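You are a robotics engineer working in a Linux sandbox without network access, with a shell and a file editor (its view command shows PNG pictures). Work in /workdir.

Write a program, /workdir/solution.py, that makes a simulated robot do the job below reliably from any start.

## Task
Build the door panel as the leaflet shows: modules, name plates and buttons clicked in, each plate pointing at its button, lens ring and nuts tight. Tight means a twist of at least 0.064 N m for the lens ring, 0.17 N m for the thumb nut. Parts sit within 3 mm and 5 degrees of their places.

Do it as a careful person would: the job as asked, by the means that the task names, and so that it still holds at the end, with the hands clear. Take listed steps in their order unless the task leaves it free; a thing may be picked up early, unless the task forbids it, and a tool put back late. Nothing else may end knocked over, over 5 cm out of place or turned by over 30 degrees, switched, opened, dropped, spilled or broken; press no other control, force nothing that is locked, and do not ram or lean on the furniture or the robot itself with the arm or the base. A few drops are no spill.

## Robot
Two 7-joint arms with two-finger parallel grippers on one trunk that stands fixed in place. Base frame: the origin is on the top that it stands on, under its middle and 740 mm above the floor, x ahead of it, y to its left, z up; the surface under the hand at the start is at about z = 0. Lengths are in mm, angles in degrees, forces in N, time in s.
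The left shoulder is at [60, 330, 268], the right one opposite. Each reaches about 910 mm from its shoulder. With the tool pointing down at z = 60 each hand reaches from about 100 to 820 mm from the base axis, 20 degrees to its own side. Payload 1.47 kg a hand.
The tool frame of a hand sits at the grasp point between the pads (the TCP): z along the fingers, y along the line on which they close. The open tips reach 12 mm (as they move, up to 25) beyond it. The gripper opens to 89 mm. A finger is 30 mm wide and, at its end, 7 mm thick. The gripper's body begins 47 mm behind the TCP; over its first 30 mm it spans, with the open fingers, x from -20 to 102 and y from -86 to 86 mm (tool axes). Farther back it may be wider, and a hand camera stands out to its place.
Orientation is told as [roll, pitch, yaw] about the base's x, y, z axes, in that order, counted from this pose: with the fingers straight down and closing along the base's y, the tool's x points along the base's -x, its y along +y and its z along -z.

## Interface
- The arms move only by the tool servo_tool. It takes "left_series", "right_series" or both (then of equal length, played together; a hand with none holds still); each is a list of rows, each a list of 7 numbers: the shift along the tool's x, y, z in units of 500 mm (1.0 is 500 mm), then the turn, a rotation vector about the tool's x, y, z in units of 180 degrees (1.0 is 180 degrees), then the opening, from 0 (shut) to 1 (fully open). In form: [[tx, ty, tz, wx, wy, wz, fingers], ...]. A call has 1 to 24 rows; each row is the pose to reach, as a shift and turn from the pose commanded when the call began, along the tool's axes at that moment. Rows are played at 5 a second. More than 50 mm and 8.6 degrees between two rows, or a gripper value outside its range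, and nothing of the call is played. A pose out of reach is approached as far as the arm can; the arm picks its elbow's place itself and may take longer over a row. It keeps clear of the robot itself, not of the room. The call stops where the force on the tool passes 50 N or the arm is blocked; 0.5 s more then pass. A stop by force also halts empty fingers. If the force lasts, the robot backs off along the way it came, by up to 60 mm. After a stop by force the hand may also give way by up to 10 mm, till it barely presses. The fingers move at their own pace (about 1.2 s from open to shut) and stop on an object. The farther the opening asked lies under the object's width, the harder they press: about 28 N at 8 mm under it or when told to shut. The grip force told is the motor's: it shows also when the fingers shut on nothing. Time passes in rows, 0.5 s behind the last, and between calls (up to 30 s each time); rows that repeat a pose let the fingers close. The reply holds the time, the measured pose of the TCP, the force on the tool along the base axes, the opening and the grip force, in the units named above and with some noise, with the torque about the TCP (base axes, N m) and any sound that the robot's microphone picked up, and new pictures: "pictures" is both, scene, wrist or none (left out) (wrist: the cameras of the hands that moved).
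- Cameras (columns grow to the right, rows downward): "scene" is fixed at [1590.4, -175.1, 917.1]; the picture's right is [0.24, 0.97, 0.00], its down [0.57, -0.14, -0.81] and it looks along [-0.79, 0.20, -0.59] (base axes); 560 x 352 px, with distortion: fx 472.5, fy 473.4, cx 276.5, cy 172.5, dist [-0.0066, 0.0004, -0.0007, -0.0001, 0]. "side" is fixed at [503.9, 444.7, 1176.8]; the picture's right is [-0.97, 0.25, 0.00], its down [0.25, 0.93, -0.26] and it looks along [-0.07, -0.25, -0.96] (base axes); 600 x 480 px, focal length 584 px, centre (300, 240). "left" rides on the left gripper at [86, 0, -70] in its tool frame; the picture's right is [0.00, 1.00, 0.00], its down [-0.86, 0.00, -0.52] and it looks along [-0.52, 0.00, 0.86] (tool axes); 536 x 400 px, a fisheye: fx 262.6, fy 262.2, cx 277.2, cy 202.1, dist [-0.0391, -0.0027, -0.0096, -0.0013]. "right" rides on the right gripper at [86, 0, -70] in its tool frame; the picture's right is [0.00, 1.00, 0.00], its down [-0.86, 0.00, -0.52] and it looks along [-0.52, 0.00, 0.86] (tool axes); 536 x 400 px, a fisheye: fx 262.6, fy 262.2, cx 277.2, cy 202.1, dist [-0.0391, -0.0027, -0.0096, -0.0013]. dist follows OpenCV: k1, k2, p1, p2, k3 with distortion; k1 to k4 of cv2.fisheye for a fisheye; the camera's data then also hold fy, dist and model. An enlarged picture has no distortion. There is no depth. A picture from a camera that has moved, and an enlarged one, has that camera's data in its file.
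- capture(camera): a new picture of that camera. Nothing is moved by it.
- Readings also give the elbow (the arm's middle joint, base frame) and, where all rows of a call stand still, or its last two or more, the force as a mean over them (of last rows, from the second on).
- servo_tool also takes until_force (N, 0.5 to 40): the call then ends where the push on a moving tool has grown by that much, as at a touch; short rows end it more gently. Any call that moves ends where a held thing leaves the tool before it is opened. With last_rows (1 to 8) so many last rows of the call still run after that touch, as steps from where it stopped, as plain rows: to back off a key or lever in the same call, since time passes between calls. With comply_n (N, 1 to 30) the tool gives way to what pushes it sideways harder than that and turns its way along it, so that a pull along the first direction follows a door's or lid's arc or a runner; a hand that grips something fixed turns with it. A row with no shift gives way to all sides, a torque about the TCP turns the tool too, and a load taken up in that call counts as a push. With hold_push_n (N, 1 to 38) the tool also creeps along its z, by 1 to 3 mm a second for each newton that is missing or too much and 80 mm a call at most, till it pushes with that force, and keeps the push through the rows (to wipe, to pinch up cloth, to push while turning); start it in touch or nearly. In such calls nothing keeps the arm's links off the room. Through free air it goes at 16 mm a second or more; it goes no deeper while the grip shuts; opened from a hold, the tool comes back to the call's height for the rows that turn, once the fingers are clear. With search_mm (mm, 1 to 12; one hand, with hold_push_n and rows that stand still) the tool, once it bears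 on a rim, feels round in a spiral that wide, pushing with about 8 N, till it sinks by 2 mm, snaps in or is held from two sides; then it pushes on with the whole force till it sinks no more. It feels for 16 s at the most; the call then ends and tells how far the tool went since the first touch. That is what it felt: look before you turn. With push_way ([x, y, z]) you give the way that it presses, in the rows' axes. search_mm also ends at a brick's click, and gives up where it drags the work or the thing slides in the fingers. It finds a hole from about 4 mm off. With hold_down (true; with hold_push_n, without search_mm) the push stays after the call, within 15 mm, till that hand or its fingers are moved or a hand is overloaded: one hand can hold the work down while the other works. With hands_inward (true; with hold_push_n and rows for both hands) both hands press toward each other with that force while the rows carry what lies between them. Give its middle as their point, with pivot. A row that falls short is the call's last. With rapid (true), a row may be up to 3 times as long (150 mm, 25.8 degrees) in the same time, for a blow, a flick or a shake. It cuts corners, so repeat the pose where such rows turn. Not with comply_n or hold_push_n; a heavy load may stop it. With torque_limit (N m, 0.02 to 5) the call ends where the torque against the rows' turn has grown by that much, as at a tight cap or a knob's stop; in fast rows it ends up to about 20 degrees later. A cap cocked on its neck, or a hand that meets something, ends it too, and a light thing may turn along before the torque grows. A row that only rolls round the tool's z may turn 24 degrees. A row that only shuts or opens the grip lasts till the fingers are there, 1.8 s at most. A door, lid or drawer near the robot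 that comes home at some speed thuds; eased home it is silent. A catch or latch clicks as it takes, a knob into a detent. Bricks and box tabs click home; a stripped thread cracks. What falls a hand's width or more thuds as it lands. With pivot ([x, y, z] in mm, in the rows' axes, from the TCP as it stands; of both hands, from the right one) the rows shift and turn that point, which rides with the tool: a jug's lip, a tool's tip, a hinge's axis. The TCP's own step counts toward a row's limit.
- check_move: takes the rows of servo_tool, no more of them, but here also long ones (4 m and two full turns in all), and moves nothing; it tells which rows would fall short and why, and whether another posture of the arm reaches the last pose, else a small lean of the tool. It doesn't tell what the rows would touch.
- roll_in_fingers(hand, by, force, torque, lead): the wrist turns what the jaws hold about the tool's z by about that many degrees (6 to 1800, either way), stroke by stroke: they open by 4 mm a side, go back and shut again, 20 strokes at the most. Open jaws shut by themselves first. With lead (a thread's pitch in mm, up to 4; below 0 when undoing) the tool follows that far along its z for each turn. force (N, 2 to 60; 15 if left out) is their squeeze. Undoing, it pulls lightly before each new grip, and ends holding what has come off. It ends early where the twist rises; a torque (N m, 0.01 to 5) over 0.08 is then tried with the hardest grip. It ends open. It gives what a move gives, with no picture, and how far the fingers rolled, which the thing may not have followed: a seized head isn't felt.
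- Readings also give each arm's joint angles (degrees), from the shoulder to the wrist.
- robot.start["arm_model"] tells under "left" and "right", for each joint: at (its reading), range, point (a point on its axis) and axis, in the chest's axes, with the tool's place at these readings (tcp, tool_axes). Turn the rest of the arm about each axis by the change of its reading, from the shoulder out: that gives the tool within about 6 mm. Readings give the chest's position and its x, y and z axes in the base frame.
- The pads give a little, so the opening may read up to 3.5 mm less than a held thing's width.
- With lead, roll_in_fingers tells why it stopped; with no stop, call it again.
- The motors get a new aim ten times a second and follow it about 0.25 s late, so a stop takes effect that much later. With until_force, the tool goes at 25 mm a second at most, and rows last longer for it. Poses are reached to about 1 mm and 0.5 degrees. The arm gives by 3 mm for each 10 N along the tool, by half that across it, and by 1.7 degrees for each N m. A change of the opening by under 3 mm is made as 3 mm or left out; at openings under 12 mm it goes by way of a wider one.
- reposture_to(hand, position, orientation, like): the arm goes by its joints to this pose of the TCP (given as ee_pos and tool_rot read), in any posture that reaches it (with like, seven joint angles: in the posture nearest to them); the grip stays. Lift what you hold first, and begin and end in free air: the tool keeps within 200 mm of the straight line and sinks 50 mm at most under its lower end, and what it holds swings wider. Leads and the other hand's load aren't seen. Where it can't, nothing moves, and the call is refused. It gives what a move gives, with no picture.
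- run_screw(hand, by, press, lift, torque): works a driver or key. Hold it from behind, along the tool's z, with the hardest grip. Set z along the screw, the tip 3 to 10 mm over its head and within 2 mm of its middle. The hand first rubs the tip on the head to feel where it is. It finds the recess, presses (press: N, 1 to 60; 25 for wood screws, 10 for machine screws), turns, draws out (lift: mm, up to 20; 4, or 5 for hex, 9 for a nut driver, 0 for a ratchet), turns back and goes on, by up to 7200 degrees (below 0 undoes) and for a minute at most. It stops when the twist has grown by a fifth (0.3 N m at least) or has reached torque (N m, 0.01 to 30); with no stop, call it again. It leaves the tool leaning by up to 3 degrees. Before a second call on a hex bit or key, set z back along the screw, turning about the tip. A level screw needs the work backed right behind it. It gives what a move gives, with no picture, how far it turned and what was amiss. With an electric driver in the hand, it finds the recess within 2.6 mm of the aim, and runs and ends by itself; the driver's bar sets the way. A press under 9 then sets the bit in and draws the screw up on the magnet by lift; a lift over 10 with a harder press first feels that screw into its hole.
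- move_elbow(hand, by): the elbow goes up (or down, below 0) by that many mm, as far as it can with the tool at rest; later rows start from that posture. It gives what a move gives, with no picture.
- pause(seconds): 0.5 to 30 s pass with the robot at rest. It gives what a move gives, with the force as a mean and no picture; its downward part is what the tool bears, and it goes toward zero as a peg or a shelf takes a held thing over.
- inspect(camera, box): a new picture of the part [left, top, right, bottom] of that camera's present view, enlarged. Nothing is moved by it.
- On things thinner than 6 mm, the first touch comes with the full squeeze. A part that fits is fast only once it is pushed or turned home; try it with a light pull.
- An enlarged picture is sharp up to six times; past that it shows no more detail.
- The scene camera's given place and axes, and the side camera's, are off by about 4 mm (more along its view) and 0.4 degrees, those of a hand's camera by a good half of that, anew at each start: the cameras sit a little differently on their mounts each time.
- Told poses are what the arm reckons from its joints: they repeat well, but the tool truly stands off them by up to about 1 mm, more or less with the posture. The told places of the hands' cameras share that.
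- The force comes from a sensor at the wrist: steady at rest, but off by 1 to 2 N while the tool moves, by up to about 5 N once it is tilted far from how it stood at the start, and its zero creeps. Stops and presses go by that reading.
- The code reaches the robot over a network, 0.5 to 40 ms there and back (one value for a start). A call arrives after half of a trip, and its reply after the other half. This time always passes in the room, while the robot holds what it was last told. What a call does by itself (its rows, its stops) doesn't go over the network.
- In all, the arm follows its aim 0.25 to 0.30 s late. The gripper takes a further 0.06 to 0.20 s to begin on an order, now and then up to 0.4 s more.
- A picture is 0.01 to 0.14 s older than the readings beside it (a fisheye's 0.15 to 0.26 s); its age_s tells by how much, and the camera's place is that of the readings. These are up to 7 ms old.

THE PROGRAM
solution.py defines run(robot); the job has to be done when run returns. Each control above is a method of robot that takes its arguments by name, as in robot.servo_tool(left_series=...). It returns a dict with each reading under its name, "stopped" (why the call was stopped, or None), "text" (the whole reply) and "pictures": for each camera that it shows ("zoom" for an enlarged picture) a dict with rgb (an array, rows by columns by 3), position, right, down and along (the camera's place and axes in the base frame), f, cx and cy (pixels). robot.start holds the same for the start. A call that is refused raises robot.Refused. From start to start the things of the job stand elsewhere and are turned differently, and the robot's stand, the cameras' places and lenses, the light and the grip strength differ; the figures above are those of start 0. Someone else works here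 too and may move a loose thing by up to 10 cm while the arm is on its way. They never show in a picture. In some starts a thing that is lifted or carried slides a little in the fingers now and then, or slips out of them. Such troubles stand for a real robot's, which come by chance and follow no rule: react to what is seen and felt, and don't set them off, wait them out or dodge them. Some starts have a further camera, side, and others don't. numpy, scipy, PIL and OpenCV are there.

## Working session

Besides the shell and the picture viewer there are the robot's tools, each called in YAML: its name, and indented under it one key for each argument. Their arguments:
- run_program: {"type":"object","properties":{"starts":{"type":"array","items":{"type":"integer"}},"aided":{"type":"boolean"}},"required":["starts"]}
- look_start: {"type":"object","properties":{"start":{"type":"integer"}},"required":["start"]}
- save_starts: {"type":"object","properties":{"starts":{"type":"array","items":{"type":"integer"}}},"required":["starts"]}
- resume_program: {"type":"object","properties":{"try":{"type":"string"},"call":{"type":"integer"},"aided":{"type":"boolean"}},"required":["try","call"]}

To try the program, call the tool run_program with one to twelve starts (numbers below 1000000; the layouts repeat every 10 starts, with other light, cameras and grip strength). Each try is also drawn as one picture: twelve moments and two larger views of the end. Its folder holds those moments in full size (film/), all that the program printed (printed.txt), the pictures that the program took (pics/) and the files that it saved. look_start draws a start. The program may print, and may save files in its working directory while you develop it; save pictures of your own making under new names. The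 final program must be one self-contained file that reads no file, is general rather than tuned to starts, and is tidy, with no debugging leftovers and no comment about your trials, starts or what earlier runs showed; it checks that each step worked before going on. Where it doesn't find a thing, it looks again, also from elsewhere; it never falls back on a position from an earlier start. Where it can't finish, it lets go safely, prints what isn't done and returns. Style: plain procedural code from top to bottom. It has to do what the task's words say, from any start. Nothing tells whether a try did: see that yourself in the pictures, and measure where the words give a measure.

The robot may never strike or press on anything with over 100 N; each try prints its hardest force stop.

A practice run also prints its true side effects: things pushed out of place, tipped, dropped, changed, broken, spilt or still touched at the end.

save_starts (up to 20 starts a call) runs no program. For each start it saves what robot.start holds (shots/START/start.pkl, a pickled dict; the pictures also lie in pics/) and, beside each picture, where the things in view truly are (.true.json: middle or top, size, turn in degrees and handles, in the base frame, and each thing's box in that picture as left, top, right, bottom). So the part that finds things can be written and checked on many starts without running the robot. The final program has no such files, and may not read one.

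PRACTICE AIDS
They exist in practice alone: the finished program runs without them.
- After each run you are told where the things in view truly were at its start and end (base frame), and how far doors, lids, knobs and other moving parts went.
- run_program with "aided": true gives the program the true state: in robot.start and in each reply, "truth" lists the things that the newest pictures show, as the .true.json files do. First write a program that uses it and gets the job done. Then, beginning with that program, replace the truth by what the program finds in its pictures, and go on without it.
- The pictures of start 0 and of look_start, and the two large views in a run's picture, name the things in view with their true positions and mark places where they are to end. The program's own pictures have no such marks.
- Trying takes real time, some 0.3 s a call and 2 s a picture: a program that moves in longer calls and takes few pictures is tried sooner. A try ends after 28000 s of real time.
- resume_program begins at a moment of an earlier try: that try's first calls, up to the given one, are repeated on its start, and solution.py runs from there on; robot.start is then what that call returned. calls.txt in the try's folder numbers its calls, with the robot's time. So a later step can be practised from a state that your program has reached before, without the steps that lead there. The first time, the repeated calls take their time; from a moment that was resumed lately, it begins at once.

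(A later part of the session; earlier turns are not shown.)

```bash
cd /workdir; cat src/c_fit.py src/g_find.py src/g_look.py
```

```text
# ---------------------------------------------------------------- fitting shapes to pictures
# A view is an enlarged hand picture with its lens data, the tool's pose and the
# hand's name. MOUNT holds each camera's pose on its tool.

MOUNT = {}


def make_view(picture, hand, tool, gap):
    rgb = picture["rgb"].astype(np.float32)
    red, green, blue = rgb[..., 0], rgb[..., 1], rgb[..., 2]
    colour = cv2.GaussianBlur(np.dstack([(red + green + blue) / 3, 0.6 * (red - green),
                                         0.3 * (red + green) - 0.6 * blue]), (0, 0), 1.1)
    gx, gy = (cv2.Sobel(colour, cv2.CV_32F, *d, ksize=3) / 8 for d in ((1, 0), (0, 1)))
    grain = np.percentile(np.sqrt(np.sum(gx ** 2 + gy ** 2, 2))[::4, ::4], 25)
    fingers = hand_shape(round(gap), round(gap))["solids"][:2 * len(FINGER)]
    return dict(rgb=picture["rgb"], colour=colour, grain=grain, hand=hand, tool=tool, fingers=fingers, f=picture["f"],
                centre=vec(picture["cx"], picture["cy"]))


def eye(view):
    return view["tool"] @ MOUNT[view["hand"]]


def project(view, points):
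    local = apply(inverse(eye(view)), points)
    return view["centre"] + view["f"] * local[..., :2] / np.maximum(local[..., 2:], 1)


def in_picture(view, pixels, margin=3):
    return np.all((pixels > margin) & (pixels < np.array(view["rgb"].shape[1::-1]) - 1 - margin), -1)


def sample(image, pixels):
    flat = pixels.reshape(len(pixels), -1, 2).astype(np.float32)
    values = cv2.remap(image, flat, None, cv2.INTER_LINEAR, borderMode=cv2.BORDER_REPLICATE)
    return values.reshape(*pixels.shape[:-1], *image.shape[2:])


def hidden(solids, points, origin, shrink):
    """Whether the solids, shrunk a little, lie between the points and the origin."""
    result = np.zeros(len(points), bool)
    for s in solids:
        normals, offsets = s["planes"][:, :3], s["planes"][:, 3:]
        room, beyond = offsets - shrink - normals @ points.T, offsets - shrink - normals @ origin[:, None]
        share = room / (room - beyond + 1e-9)
        enter, leave = np.where(room < beyond, share, 0).max(0), np.where(room > beyond, share, 1).min(0)
        result |= np.maximum(enter, 0) < np.minimum(leave, 1)
    return result


def seen(view, points, others=()):
    """Whether points are in the picture and not behind the fingers or other things."""
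    origin = eye(view)[:3, 3]
    visible = in_picture(view, project(view, points))
    for solids, T in [(view["fingers"], view["tool"]), *((o["form"]["solids"], o["pose"]) for o in others)]:
        back = inverse(T)
        visible[visible] &= ~hidden(solids, apply(back, points[visible]), apply(back, origin), 0.3)
    return visible


def facing_edges(edges, origin, least):
    """The edge samples that lie on a face turned toward the origin, or on the contour."""
    sight = unit(origin - edges[:, :3])
    first, second = np.sum(sight * edges[:, 6:9], 1), np.sum(sight * edges[:, 9:12], 1)
    return edges[np.where(edges[:, 13] > 0, first * second < 0, np.maximum(first, second) > least)]


def visible_edges(form, T, view, others=()):
    origin = apply(inverse(T), eye(view)[:3, 3])
    edges = facing_edges(form["edges"], origin, 0.1)
    edges = edges[seen(view, apply(T, edges[:, :3]), others)]
    return edges[~hidden(form["solids"], edges[:, :3], origin, 0.5)]


def edge_profiles(edges, T, view, reach):
    """The strength (0 to 1) of the picture's edges across each edge sample, within reach mm."""
    points = apply(T, edges[:, :3])
    pixels = project(view, points)
    along = unit(project(view, points + 0.1 * edges[:, 3:6] @ T[:3, :3].T) - pixels)
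    left = np.c_[along[:, 1], -along[:, 0]]
    scale = view["f"] / np.linalg.norm(points.mean(0) - eye(view)[:3, 3])
    span = max(reach * scale, 1.2)
    offsets = np.linspace(-1, 1, 2 * int(np.clip(1.5 * span, 4, 20)) + 1) * 1.5 * span
    grid = pixels[:, None] + offsets[:, None] * left[:, None]
    slide = max(0.6 * scale, 1)
    behind, here, ahead = (sample(view["colour"], grid + k * slide * along[:, None]) for k in (-1, 0, 1))
    across = np.gradient(behind + here + ahead, axis=1) / (3 * (offsets[1] - offsets[0]))
    skew = (ahead - behind) / (2 * slide)
    strength = np.maximum(np.linalg.norm(across, axis=2) - 1.5 * np.linalg.norm(skew, axis=2) - view["grain"], 0)
    strength[edges[:, 12:13] * across[..., 0] < 0] = 0
    return points, left, offsets, span, strength


def nearest_edges(edges, T, view, reach):
    """For each edge sample, the offset in pixels to the likeliest edge and the trust in it."""
    points, left, offsets, span, strength = edge_profiles(edges, T, view, reach)
    before, here, after = strength[:, :-2], strength[:, 1:-1], strength[:, 2:]
    trust = here / (here + 1 + 1.5 * view["grain"]) * ((here >= before) & (here > after))
    merit = trust * np.exp(-0.5 * (offsets[1:-1] / span) ** 2)
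    row, best = np.arange(len(edges)), np.argmax(merit, 1)
    a, b, c = before[row, best], here[row, best], after[row, best]
    offset = offsets[1:-1][best] + (offsets[1] - offsets[0]) * 0.5 * (c - a) / np.maximum(2 * b - a - c, 1e-6)
    return points, left, offset, span, trust[row, best]


def edge_score(form, T, views, others=(), tolerance=0.6):
    """The share (0 to 1) of the shape's visible edges that the views show, less what chance would give."""
    found = total = 0.0
    for view in views:
        edges = visible_edges(form, T, view, others)
        if len(edges):
            for shift, share in ((0, 0), 1), ((3.3, 3.3), -0.25), ((3.3, -3.3), -0.25):
                _, _, offset, span, trust = nearest_edges(edges, pose(tolerance * vec(*shift, 0)) @ T, view, tolerance)
                found += share * np.sum(edges[:, 14] * trust * np.exp(-0.5 * np.minimum(offset / span, 5) ** 2))
            total += np.sum(edges[:, 14])
    return found / (total + 8)


def fit(form, start, views, slack, reaches, others=(), mount_of=None):
    """Moves a shape from its start pose until its edges lie on those in the views.

    slack is the likely error of the start: three shifts of the shape's middle and three turns,
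    along the shape's own axes. reaches are the distances searched, round by round. With mount_of,
    that hand's camera mount is fitted too.
    """
    T = start.copy()
    centre = pose(form["middle"])
    stiffness = 1 / np.r_[slack[:3], np.radians(slack[3:]), 2, 2, 2, np.radians([0.4] * 3)] ** 2
    mount_start = MOUNT[mount_of].copy() if mount_of else None
    for count, reach in enumerate(reaches):
        blocks, errors, weights = [], [], []
        if count % 3 == 0:
            visible = [visible_edges(form, T, view, others) for view in views]
        for view, edges in zip(views, visible):
            if len(edges) < 4:
                continue
            points, left, offset, span, trust = nearest_edges(edges, T, view, reach)
            E = eye(view)
            local = apply(inverse(E), points)
            pull = np.c_[left, -np.sum(left * local[:, :2], 1) / local[:, 2]]
            own = pull @ E[:3, :3].T @ T[:3, :3]
            block = np.c_[own, np.cross(edges[:, :3] - form["middle"], own), -pull, -np.cross(local, pull)]
            blocks.append(block * np.repeat((1, view["hand"] == mount_of), 6))
            errors.append(offset * local[:, 2] / view["f"])
            weights.append(trust * edges[:, 14])
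        if not blocks:
            break
        J, error, weight = np.concatenate(blocks), np.concatenate(errors), np.concatenate(weights)
        drifts = [inverse(start @ centre) @ T @ centre, inverse(mount_start) @ MOUNT[mount_of] if mount_of else pose()]
        drift = np.concatenate([np.r_[d[:3, 3], np.radians(turn_of(d))] for d in drifts])
        step = np.zeros(12)
        for width in (reach, reach / 2, reach / 3, reach / 3):
            w = weight / (1 + ((error - J @ step) / width) ** 2) ** 2 / (0.6 + reach) ** 2
            step = np.linalg.solve(J.T @ (J * w[:, None]) + np.diag(stiffness), J.T @ (w * error) - stiffness * drift)
        T = T @ centre @ pose(step[:3], np.degrees(step[3:6])) @ inverse(centre)
        if mount_of:
            MOUNT[mount_of] = MOUNT[mount_of] @ pose(step[6:9], np.degrees(step[9:]))
    return T


# ---------------------------------------------------------------- searching a plane
# The views are laid onto planes at several heights. Edges that really lie at a height fall
# together there, and a shape is sought by summing them along its own edges.

CELL, LEVEL = 1.5, 4.0
AROUND = np.array(list(product((-1, 0, 1), repeat=3)))


def cells(low, high):
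    xs, ys = np.meshgrid(*(np.arange(a, b, CELL) for a, b in zip(low, high)))
    return np.dstack([xs, ys, 0 * xs])


def shown_cells(view, points, others):
    coarse = points[::6, ::6]
    shown = seen(view, coarse.reshape(-1, 3), others).reshape(coarse.shape[:2])
    shown = np.kron(ndimage.binary_erosion(shown, border_value=1), np.ones((6, 6), int))
    return shown[:points.shape[0], :points.shape[1]]


def edge_maps(views, plane, grid, others=(), fine=1):
    """A function that gives, for a height and one of 8 directions, how well the views show such edges."""
    @lru_cache(maxsize=None)
    def field(level):
        total, count = np.zeros(grid.shape[:2], np.complex64), np.full(grid.shape[:2], 0.4, np.float32)
        points = apply(plane, grid + level * LEVEL * UP)
        for view in views:
            shown = shown_cells(view, points, others)
            for window in ndimage.find_objects(shown):
                pixels = project(view, points[window])
                image = sample(view["colour"], cv2.resize(pixels, None, fx=fine, fy=fine))
                slope = (cv2.Sobel(image, cv2.CV_32F, 1, 0) + 1j * cv2.Sobel(image, cv2.CV_32F, 0, 1)) * fine / 8
                doubled = np.sum(slope ** 2, 2).reshape(len(pixels), fine, -1, fine).mean((1, 3))
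                strength = np.sqrt(np.abs(doubled)) + 1e-3
                total[window] += shown[window] * doubled / strength / (
                    cv2.dilate(strength, np.ones((5, 5))) + 1 + 2 * view["grain"])
                count[window] += shown[window]
        return total / count

    @lru_cache(maxsize=None)
    def layer(level, direction):
        return (-120 * np.real(field(level) * np.exp(-1j * np.pi / 4 * direction))).astype(np.int16)

    return layer


def top_edges(form, T, count):
    """Some of the edge samples that show from above, with rare directions favoured: points, directions."""
    above = apply(inverse(T), T[:3, 3] + 1e5 * UP)
    edges = facing_edges(form["edges"], above, 0.5)
    edges = edges[~hidden(form["solids"], edges[:, :3], above, 0.5)]
    directions = np.round(heading(edges[:, 3:6] @ T[:3, :3].T) / 22.5).astype(int) % 8
    shares = np.cumsum(edges[:, 14] / np.bincount(directions)[directions] ** 0.5)
    chosen = np.searchsorted(shares, (np.arange(count) + 0.5) / count * shares[-1])
    return apply(T, edges[chosen, :3]), directions[chosen].tolist()


def search(form, starts, layer, grid, filled=None):
    """The likeliest places of a shape, each a shift of one of its start poses, with their scores.

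    filled tells how likely something lies in each cell: it should under the shape, and not around it.
    """
    height, width = grid.shape[:2]
    best, which = np.full((height, width), -9999, np.int16), np.zeros((height, width), int)
    filled = None if filled is None else (200 * filled).astype(np.int16)
    for k, T in enumerate(starts):
        points, directions = top_edges(form, T, 80)
        maps = [layer(round(z / LEVEL), direction) for z, direction in zip(points[:, 2], directions)]
        if filled is not None:
            signs = AROUND[(np.abs(AROUND @ T[2, :3]) < 0.6) & AROUND.any(1)][:8]
            probes = [signs * (form["size"] / 2 + margin) for margin in (-4, 12)]
            points = np.r_[points, apply(T, form["middle"] + np.concatenate(probes))]
            maps += [filled] * len(signs) + [-filled // 2] * len(signs)
        total = np.zeros_like(best)
        for image, (x, y) in zip(maps, np.round(points[:, :2] / CELL).astype(int).tolist()):
            total[max(0, -y):max(0, height - y), max(0, -x):max(0, width - x)] += image[
                max(0, y):max(0, height + y), max(0, x):max(0, width + x)]
        which[total > best] = k
        best = np.maximum(best, total)
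    peaks = np.argwhere((best == ndimage.maximum_filter(best, int(form["size"].min() / CELL / 4) | 3)) & (best > 1200))
    peaks = sorted(map(tuple, peaks), key=lambda cell: -best[cell])
    return [(pose(grid[cell]) @ starts[which[cell]], best[cell] / 9600) for cell in peaks[:150]]


def lying(form, up, yaw, height):
    """The shape with this direction up, its middle over the origin and its foot at this height."""
    T = spin(yaw) @ pose(turn=turn_onto(vec(*up), UP))
    return pose(-apply(T, form["middle"]) * (1, 1, 0) + (height - apply(T, form["corners"])[:, 2].min()) * UP) @ T


def period_of(kind, up):
    return PERIOD[kind] if abs(up[2]) == 1 else 360


def ways_to_lie(kind, up, heights):
    form, period = SHAPES[kind], period_of(kind, up)
    count = max(1, round(period * length(form["size"][:2]) / 500))
    return [lying(form, up, period * k / count, height) for k in range(count) for height in heights]


# ---------------------------------------------------------------- looking

TALL = ("leaflet", "trunk", "column")
SIGHT = unit(vec(-0.23, 0, 1))
SURVEY = {"left": ((230, 450), (310, 320), (400, 210), (500, 100), (330, -60), (220, 50), (90, 130), (140, 230)),
          "right": ((440, 20), (610, -10), (720, -130), (800, -250), (670, -400), (560, -290), (450, -170), (290, -190))}
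BEARINGS = {"left": (-68, 65), "right": (8, 60)}


def gaze(hand, origin, point, facing):
    """The tool pose that puts the camera at the origin and shows the point clear of the fingers."""
    T = spin(np.asarray(facing) + 180) @ DOWN
    return pose(origin, turn_onto(apply(T, SIGHT), point - origin)) @ T @ pose(-MOUNT[hand][:3, 3])


def overview(hand, spot, height=470):
    """A wide view of a spot on the table from high above, or None if there is no way there."""
    point, shoulder = vec(*spot, 0), ARM[hand]["shoulder"] * (1, 1, 0)
    bearing = np.clip(heading(point - shoulder), *BEARINGS[hand])
    origin = shoulder + apply(spin(bearing), (np.clip(length(point - shoulder), 340, 620), 0, height))
    if travel(hand, gaze(hand, origin, point, bearing), FULL_GAP):
        return photo(hand, [point], 0.47 * length(point - origin))
    return None


def survey():
    return [view for view in (overview(hand, spot) for hand in HANDS for spot in SURVEY[hand]) if view]


def in_sight(hand, points):
    """Whether the hand's camera has a near and free view of the points from above, as it stands."""
    E = tool(hand) @ MOUNT[hand]
    slopes = apply(inverse(E), points)
    slopes = slopes[:, :2] / np.maximum(slopes[:, 2:], 1)
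    free = not any(hidden(thing["form"]["solids"], apply(inverse(thing["pose"]), points),
                          apply(inverse(thing["pose"]), E[:3, 3]), 0).any() for thing in things_of(*TALL))
    return (free and np.all((slopes > (-0.7, -0.05)) & (slopes < 0.7)) and length(points - E[:3, 3]).max() < 340
            and angle_between(E[:3, 3] - points, UP).max() < 42)


def come_to_see(hand, point, far, facing, earlier=(), opening=FULL_GAP):
    """Brings the camera that far from a point, facing about that way, and not where earlier ones stood."""
    ways = np.array([apply(spin(a) @ pose(turn=(0, slant, 0)), UP) for slant in (14, 28, 42) for a in range(0, 360, 30)])
    ways, turns = np.tile(ways, (12, 1)), np.repeat(np.arange(-180, 180, 30), len(ways))
    origins = point + far * apply(spin(facing), ways)
    poses = gaze(hand, origins, point, facing + turns)
    cost = np.abs(turns) / 50 + angle_between(poses[:, :3, 2], -UP) / 20 + best_posture(hand, poses)[1]
    if len(earlier):
        cost += np.maximum(26 - angle_between(origins[:, None] - point, np.array(earlier) - point).min(1), 0) / 3
    for thing in things_of(*TALL):
        back = inverse(thing["pose"])
        cost += 10 * hidden(thing["form"]["solids"], apply(back, origins), apply(back, point), -10)
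    poses = poses[[k for k in np.argsort(cost)[:60] if cost[k] < np.inf]]
    return any(travel(hand, T, opening) for T in poses[hand_room(hand, poses) > 15][:6])
```

```bash
cd /workdir; cat src/h_scene.py src/i_plan.py
```

```text
# ---------------------------------------------------------------- finding the things

def raised_points(views):
    """Points well above the table, from features that two views share."""
    sift, matcher = cv2.SIFT_create(1200, contrastThreshold=0.02), cv2.BFMatcher()
    features, points = [], [np.zeros((0, 3))]
    for view in views:
        keys, codes = sift.detectAndCompute(cv2.cvtColor(view["rgb"], cv2.COLOR_RGB2GRAY), None)
        if len(keys) > 10:
            rays = np.c_[(cv2.KeyPoint_convert(keys) - view["centre"]) / view["f"], np.ones(len(keys))]
            features.append((eye(view)[:3, 3], unit(rays @ eye(view)[:3, :3].T), codes))
    for (a, rays_a, codes_a), (b, rays_b, codes_b) in combinations(features, 2):
        if 50 < length(a - b) < 350:
            pairs = np.array([(m.queryIdx, m.trainIdx) for m, second in matcher.knnMatch(codes_a, codes_b, 2)
                              if m.distance < 0.8 * second.distance], int).reshape(-1, 2)
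            u, v = rays_a[pairs[:, 0]], rays_b[pairs[:, 1]]
            across = np.cross(u, v)
            far = np.sum(np.cross(b - a, v) * across, 1) / (length(across) ** 2 + 1e-9)
            met = a + far[:, None] * u
            points.append(met[(np.abs(unit(across) @ (b - a)) < 4) & (far > 120) & (met[:, 2] > 45) & (met[:, 2] < 330)])
    return np.concatenate(points)


def main_plane(points):
    """A frame on the plane that holds most of the points, and how many it holds."""
    a, b, c = points[np.random.default_rng(0).integers(len(points), size=(3, 1500))]
    normals = unit(np.cross(b - a, c - a))
    near = (np.abs(normals @ points.T - np.sum(normals * a, 1)[:, None]) < 4) & (length(normals) > 0.5)[:, None]
    chosen = points[near[np.argmax(near.sum(1))]]
    middle = np.median(chosen, 0)
    normal = np.linalg.svd(chosen - chosen.mean(0), full_matrices=False)[2][2]
    normal = normal * np.sign(normal[2])
    return pose(middle + normal * (normal @ (chosen.mean(0) - middle)), turn_onto(UP, normal)), len(chosen)


def find_leaflet(views):
    """The pose of the leaflet's stand, or None."""
    form, points = SHAPES["leaflet"], raised_points(views)
    plane, count = main_plane(points) if len(points) > 30 else (None, 0)
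    if count < 30:
        return None
    grid = cells((-400, -400), (400, 400))
    found = search(form, spin(np.arange(360)) @ pose((0, -150, 0)), edge_maps(views, plane, grid), grid)
    return fit(form, plane @ found[0][0], views, (4, 4, 4, 1.5, 1.5, 1.5), (6, 4, 3, 2, 2)) if found else None


def find_panel(views):
    """The pose of the panel's chassis on its mat, or None."""
    form, grid, others = SHAPES["panel"], cells((100, -400), (800, 400)), things_of("leaflet")
    found = search(form, ways_to_lie("panel", UP, [MAT_TOP]), edge_maps(views, pose(), grid, others), grid)
    slack = (5, 5, 0.1, 0.05, 0.05, 2)
    fits = [fit(SHAPES["station"], T, views, slack, (12, 9, 6, 4, 3, 2), others) for T, _ in found[:3]]
    scores = [edge_score(SHAPES["station"], T, views, others, 2.5) for T in fits]
    return fits[np.argmax(scores)] if max(scores, default=0) > 0.2 else None


def panel():
    return things_of("panel")[0]


def screens(*but):
    """The things that can hide a part from a camera."""
    return [thing for thing in resting(*but) if thing["kind"] not in ("table", "mat")]


def mat_rim(points):
    """How far points in the panel's frame lie outside the mat, seen from above."""
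    return np.max(np.abs(points[..., :2] - SHAPES["mat"]["middle"][:2]) - SHAPES["mat"]["size"][:2] / 2, -1)


def clutter(views, grid, others):
    """How unlike the bare mat or table (0 to 1) each cell of a grid in the panel's frame looks."""
    rim = mat_rim(grid)
    points, maps = apply(panel()["pose"], grid - MAT_TOP * (rim > 0)[..., None] * UP), []
    for view in views:
        shown = (shown_cells(view, points, others) > 0) & (np.abs(rim) > 4)
        image = np.log(cv2.GaussianBlur(sample(view["rgb"], project(view, points)).astype(np.float32), (0, 0), 1) + 8)
        image = np.dstack([150 * image.mean(2), 500 * np.diff(image, axis=2)])
        for ground in (shown & (rim < 0), shown & (rim > 0)):
            image[ground] -= np.median(image[ground], 0) if ground.any() else 0
        image = image * shown[..., None] + 128
        coarse = np.pad(np.clip(image[::3, ::3], 0, 255).astype(np.uint8), ((1, 1), (1, 1), (0, 0)), constant_values=128)
        image -= cv2.resize(cv2.medianBlur(coarse, 27)[1:-1, 1:-1], image.shape[1::-1])
        image[..., 0] = np.maximum(image[..., 0], 0.4 * image[..., 0])  # shadows count less
        maps.append(np.where(shown, length(image), np.inf))
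    count = np.isfinite(maps).sum(0)
    typical = np.take_along_axis(np.sort(maps, 0), count[None] // 2, 0)[0]
    return np.where(count > 0, np.clip(typical / np.where(rim < 0, 15, 36) - 0.6, 0, 1), 0.3)


def footprints(things, grid, margin):
    """The cells of a grid in the panel's frame that lie under the things, or within a margin of them."""
    covered = np.zeros(grid.shape[:2], np.uint8)
    for thing in things:
        for body in thing["form"]["solids"]:
            corners = apply(inverse(panel()["pose"]) @ thing["pose"], body["corners"]) - grid[0, 0]
            cv2.fillConvexPoly(covered, cv2.convexHull(np.round(corners[:, :2] / CELL).astype(np.int32)), 1)
    return cv2.distanceTransform(1 - covered, cv2.DIST_L2, 5) * CELL <= margin


def blobs(filled, grid, least):
    """The cells of each patch of clutter that no known thing explains and that has this area at least."""
    patches = cv2.morphologyEx((filled > 0.5).astype(np.uint8), cv2.MORPH_CLOSE, np.ones((7, 7)))
    labels, count = ndimage.label(ndimage.binary_opening(patches & ~footprints(screens(), grid, 5), np.ones((4, 4))))
    found = (grid[labels == k + 1] for k in range(count))
    return [blob for blob in found if len(blob) * CELL ** 2 >= least]


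def propped(form, T):
    """The pose tilted as if the shape lay across the mat's rim."""
    points = apply(T, form["corners"])
    ground = MAT_TOP * (mat_rim(apply(inverse(panel()["pose"]), points)) < 0)
    foot = vec(*points.mean(0)[:2], points[:, 2].min())
    x, y, height = np.linalg.lstsq(np.c_[(points - foot)[:, :2], np.ones(len(points))], ground, rcond=None)[0]
    return lifted(turned_about(T, foot, turn_onto(UP, vec(-x, -y, 1))), height - foot[2])


def levelled(kind, T):
    """The pose made exactly level if the part lies nearly so, wholly on the mat or wholly off it."""
    form = SHAPES[kind]
    up = min((apply(T, way) - T[:3, 3] for way in RESTS[kind]), key=lambda way: angle_between(way, UP))
    level = turned_about(T, apply(T, form["middle"]), turn_onto(up, UP))
    points = apply(level, form["corners"])
    on_mat = mat_rim(apply(inverse(panel()["pose"]), points)) < 0
    level = lifted(level, MAT_TOP * on_mat.any() - points[:, 2].min())
    shift = length(points - apply(T, form["corners"])).max() + length(apply(level, form["corners"]) - points).max()
    return level if on_mat.all() == on_mat.any() and shift < 3 else T


def name_of(kind, T, views):
    """What a part is called: name plates differ by colour."""
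    if kind != "plate":
        return kind
    points = apply(T, SHAPES[kind]["middle"]) + 2.5 * AROUND
    red, green, blue = np.median(np.concatenate([sample(v["rgb"], project(v, points)) for v in views]), 0) + 1.0
    return ("green" if green > 1.25 * red else "yellow" if red > 1.7 * blue else "white") + " plate"


def hands_by_distance(point):
    return sorted(HANDS, key=lambda hand: length(point - ARM[hand]["shoulder"]))


def bearing_of(hand, point):
    return heading(point - ARM[hand]["shoulder"])


def from_new_side(points, origin, views):
    """Whether a camera at the origin sees the points from another side than the views do."""
    middle = points.mean(0)
    return all(angle_between(origin - middle, eye(view)[:3, 3] - points).min() > 13 for view in views)


def sharp_views(points, views):
    """The views that show the points large and unhidden, each from another side."""
    middle, span, sharp = points.mean(0), length(np.ptp(points, axis=0)), []
    for view in views[::-1]:
        scale = view["f"] / max(apply(inverse(eye(view)), middle)[2], 50)
        if (scale > min(2.6, 230 / span) and from_new_side(points, eye(view)[:3, 3], sharp)
                and seen(view, points, screens()).mean() > 0.7):
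            sharp.append(view)
    return sharp


def study(spots, views):
    """Adds views until each spot, a cloud of points, shows sharply from two sides."""
    for points in spots:
        middle, span = points.mean(0), length(np.ptp(points, axis=0))
        for hand in np.repeat(hands_by_distance(middle), 2).tolist():
            sharp = sharp_views(points, views)
            earlier = [eye(view)[:3, 3] + point - middle for view in sharp for point in points[::4]]
            if len(sharp) >= 2 or not come_to_see(hand, middle, max(200, span), bearing_of(hand, middle), earlier):
                continue
            for other in spots:
                sharp = sharp_views(other, views)
                if other is points or (len(sharp) < 2 and in_sight(hand, other)
                                       and from_new_side(other, (tool(hand) @ MOUNT[hand])[:3, 3], sharp)):
                    views.append(photo(hand, other, 35))


def merit_of(form, T, views, others):
    """How well a resting part's pose explains the views."""
    support = min(clearance(form, T[None], [ground])[0] for ground in things_of("table", "mat"))
    return edge_score(form, T, views, others) * (0.95 + 0.05 * T[2, 2]) - 0.04 * max(abs(support) - 1, 0)


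def best_fit(kind, starts, views, others, lean=1):
    """The best pose of a resting part from several starts: merit, kind, pose. A level start may lean that much."""
    form, fits = SHAPES[kind], []
    for T in starts:
        plumb = np.abs(T[2, :3]) > 0.999
        slack = (3, 3, 3, *np.where(plumb | ~plumb.any(), 8, lean))
        fits.append(fit(form, T, views, slack, (3, 2, 1.5, 1, 0.7, 0.5), others))
    return max(((merit_of(form, T, views, others), kind, T) for T in fits), key=lambda option: option[0])


def nearby(kind, T):
    """Poses that a fit may have missed: a little aside, or the other way round."""
    turned = T @ spin(180) if PERIOD[kind] == 360 else T
    return [*pose([(0, 0, 0), (2, 0, 0), (-2, 0, 0), (0, 2, 0), (0, -2, 0)]) @ T, turned]


def fits_in(kind, views, layer, grid, filled, effort):
    """The likeliest poses of a kind of part on a grid, some for each way to lie, with their merit."""
    form, others = SHAPES[kind], screens()
    for up in RESTS[kind]:
        peaks = [T for T, _ in search(form, ways_to_lie(kind, up, (-MAT_TOP, 0)), layer, grid, filled)[:30]]
        peaks = panel()["pose"] @ np.reshape(peaks, (-1, 4, 4))
        peaks = peaks[clearance(form, peaks, others) > -3][:1 + effort ** 2]
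        for T, turn in product(peaks, {period_of(kind, up) * k / 2 / effort for k in range(2 * effort)}):
            level = turned_about(T, apply(T, form["middle"] * UP), turn * UP)
            tilted = propped(form, level)
            starts = [level, tilted] if np.abs(tilted - level)[2].max() > 0.02 else [level]
            yield best_fit(kind, starts, views, others, effort ** 3)


def find_parts(names, wide, low, high):
    """Looks for the named parts in a region of the panel's frame and adds them; returns the names left."""
    names, views, grid = list(names), [], cells(low, high)
    for (group, area), (least, effort) in product(((LARGE, 700), (SMALL, 130)), ((0.45, 1), (0.3, 2))):
        kinds, options = sorted({name.split()[-1] for name in names} & set(group)), []
        if not kinds:
            continue
        filled = clutter(wide, grid, screens())
        patches = sorted(blobs(filled, grid, area), key=lambda blob: blob[:, 0].mean())
        spots = [apply(panel()["pose"], blob[::len(blob) // 30 + 1] + 8 * UP) for blob in patches]
        study(spots, views)
        for blob, points in zip(patches, spots):
            sharp, window = sharp_views(points, views)[:3], cells(blob.min(0)[:2] - 20, blob.max(0)[:2] + 20)
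            layer = edge_maps(sharp, panel()["pose"], window, screens(), fine=3)
            inside = sample(filled.astype(np.float32), (window - grid[0, 0])[..., :2] / CELL)
            fits = [option for kind in kinds if sharp and SHAPES[kind]["size"].max() < 1.5 * length(np.ptp(blob, axis=0)) + 10
                    for option in fits_in(kind, sharp, layer, window, inside, effort)]
            for _, kind, T in sorted(fits, key=lambda option: -option[0])[:6]:
                merit, _, T = best_fit(kind, nearby(kind, T), sharp, screens())
                options.append((merit, name_of(kind, T, sharp), levelled(kind, T)))
        for merit, name, T in sorted(options, key=lambda option: -option[0]):
            kind = name.split()[-1]
            if merit > least and name in names and clearance(SHAPES[kind], T[None], screens())[0] > -3:
                add_thing(name, kind, T)["merit"] = merit
                names.remove(name)
    return names


def calibrate(hand, views):
    """Corrects the mount of a hand's camera from views of the panel with the hand turned different ways."""
    for x, turn in ((-60, -80), (-90, 0), (90, 0), (60, 80)):
        point = apply(panel()["pose"], (x, 0, PANEL_TOP))
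        if come_to_see(hand, point, 250, bearing_of(hand, point) + turn):
            views.append(photo(hand, [point], 120))
    own, slack = [view for view in views if view["hand"] == hand], (3, 3, 0.1, 0.05, 0.05, 0.5)
    T = fit(SHAPES["station"], panel()["pose"], own, slack, (5, 4, 3, 2, 1.5), things_of("leaflet"), hand)
    return fit(SHAPES["panel"], T, own, slack, (1.5, 1, 0.7, 0.5, 0.5), things_of("leaflet"), hand)


# ---------------------------------------------------------------- planning how to hold a part
# A pinch is a box in the part's frame and the axis across which the fingers close on it, with the
# depth to which the pads should cover it. A hold is the tool's pose in the part's frame.

PINCHES = {kind: [(limits, 1, 7), (limits, 0, 7)] for kind, half in (("camera", 25.9), ("speaker", 22), ("reader", 18))
           for limits in [(-half, half, -27, 27, 0, 29.4)]} | dict(
    plate=[((-9, 9, -15, 8, 0, 15), 0, 6), ((-2, 2, -15, 15, 0, 15), 1, 8)],
    block=[((-16, 16, -28, 28, 0, 20), 0, 7), ((-25, 16, -42, 42, 0, 20), 1, 7)],
    rail=[((-70, 70, 4, 7, 11, 30), 1, 12), ((-70, 70, -7, 7, 0, 10.2), 2, 8)],
    ring=[((-1, 1, -14.5, 14.5, 0, 11), 1, 8)], button=[((-1, 1, -8, 8, 0.5, 15), 1, 6)],
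    nut=[((-1, 1, -11.5, 11.5, 4.8, 14.9), 1, 9)])
STEEPEST = 62


def opening_for(width, extra):
    return int(np.clip(round(width + extra), 7 + extra, FULL_GAP))


@lru_cache(maxsize=None)
def hold_groups(kind):
    """Holds that differ only in where the pads lie: their width, the holds, and a cost for each."""
    form, groups = SHAPES[kind], []
    for (limits, axis, depth), side, angle in product(PINCHES[kind], (1, -1), range(0, 360, 15)):
        if side < 0 and not PERIOD[kind]:
            continue
        low, high = np.reshape(limits, (3, 2)).T
        width, across, lines = high[axis] - low[axis], side * np.eye(3)[axis], np.linspace(low, high, 41)[1::2].T
        lines[axis] = (low + high)[axis] / 2
        face = np.stack(np.meshgrid(*(np.unique(line) for line in lines)), -1).reshape(-1, 3)
        ahead = apply(pose(turn=angle * across), -UP if axis < 2 else vec(0, 1, 0))
        frame = pose_of_axes(np.cross(across, ahead), across, ahead, face.mean(0))
        x, _, z = apply(inverse(frame), face).T
        asides = np.linspace(-1, 1, 9) * np.clip(np.abs(x).max(), 12, 48)
        aside, tip = np.array(list(product(asides, z.min() + vec(3.5, 4.5, 5.5, 7, 8.5, 10, 12, 15, 19, 24)))).T
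        covered = (np.abs(x - aside[:, None]) < 13.5) & (z < tip[:, None]) & (z > tip[:, None] - 30)
        spans = np.delete(high - low, axis)
        cover = covered.mean(1) * spans.prod() / (depth * min(spans[0], 27))
        pressed = covered @ face / np.maximum(covered.sum(1), 1)[:, None]
        cost = 5 * np.maximum(1 - cover, 0) ** 1.5 + np.abs(aside) / 30 + length(pressed - form["middle"]) / 25
        holds = frame @ pose(np.c_[aside, 0 * tip, tip - tip_reach(width)])
        groups.append(dict(width=round(width), holds=holds[cover > 0.35], cost=cost[cover > 0.35], frame=frame,
                           coaxial=((aside == 0) & (angle == 0))[cover > 0.35]))
    return groups


def alike(kind, T):
    """The poses in which a part looks the same as in this one."""
    return T @ spin(np.arange(0, 360, PERIOD[kind] or 20))


def backed(T, distance):
    return T @ pose((0, 0, -distance))


def hover(T):
    """Where the tool waits before it goes in to this pose, or after it has come out."""
    return lifted(backed(T, 30), 50)


def turn_costs(hand, groups, poses):
    """For each group of holds and each pose of the part, what the tool's lean and the arm's posture cost."""
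    tools = poses @ np.array([group["holds"][np.argmin(group["cost"])] for group in groups])[:, None]
    lean = angle_between(tools[..., :3, 2], -UP)
    cost, fair = np.full(lean.shape, np.inf), lean < STEEPEST
    cost[fair] = (lean[fair] / 30) ** 2 + np.maximum(*(best_posture(hand, T)[1] for T in (tools[fair], hover(tools[fair]))))
    return cost


def room_costs(thing, group, T, extra):
    """For each hold of a group, what it costs to be close to other things while the part is in this pose."""
    narrow, wide = group["width"], opening_for(group["width"], extra)
    room = clearance(hand_shape(narrow, wide), T @ group["holds"], resting(thing), 4)
    free = np.flatnonzero(room > 0.6)
    for tools in (backed(T @ group["holds"], distance) for distance in (15, 30)):
        room[free] = np.minimum(room[free], clearance(hand_shape(narrow, wide), tools[free], resting(thing), 4))
    own = clearance(hand_shape(min(narrow + 4, wide), wide), group["holds"], [dict(thing, pose=pose())], 4)
    return np.where((room > 0.6) & (own > 0.9), 0.25 * (4 - room) ** 1.5, np.inf)


def plan_move(thing, goals, extras, hands=HANDS, coaxial=False, worst=14.0):
    """The cheapest way for one hand to take a part and bring it to one of the goals, or None.

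    extras are further costs of the goals. With coaxial, the tool's z must lie on the part's axis.
    """
    groups = [group for group in hold_groups(thing["kind"]) if len(group["cost"]) and (group["coaxial"].any() or not coaxial)]
    starts, choices, best = alike(thing["kind"], thing["pose"]), [], None
    for hand in hands:
        taking = turn_costs(hand, groups, starts)
        for failed_hand, T in thing.get("failed", []):
            frames = starts @ np.array([group["frame"] for group in groups])[:, None]
            taking += 3 * (failed_hand == hand) * (length(turn_of(frames @ inverse(T))) < 25)
        useful = np.flatnonzero(taking.min(1) < worst)
        if len(useful):
            setting = turn_costs(hand, [groups[k] for k in useful], goals) + extras
            total = taking[useful, :, None] + setting[:, None] + [[[groups[k]["cost"].min()]] for k in useful]
            choices += [(total[k, i, j], hand, useful[k], i, j) for k, i, j in np.argwhere(total < worst)]
    at_start = lru_cache(maxsize=None)(lambda k, i: room_costs(thing, groups[k], starts[i], 10))
    at_goal = lru_cache(maxsize=None)(lambda k, j: room_costs(thing, groups[k], goals[j], 6))
    for least, hand, k, i, j in sorted(choices):
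        if least > (best["cost"] - 0.7 if best else worst) or at_start.cache_info().misses + at_goal.cache_info().misses > 500:
            break
        cost = least - groups[k]["cost"].min() + np.where(groups[k]["coaxial"] | (not coaxial), groups[k]["cost"], np.inf)
        cost = cost + at_start(k, i)
        cost = cost + at_goal(k, j) if cost.min() < worst else cost
        if cost.min() < (best["cost"] if best else worst):
            best = dict(cost=cost.min(), thing=thing, hand=hand, width=groups[k]["width"], start=starts[i], goal=goals[j],
                        hold=groups[k]["holds"][np.argmin(cost)])
    return best
```

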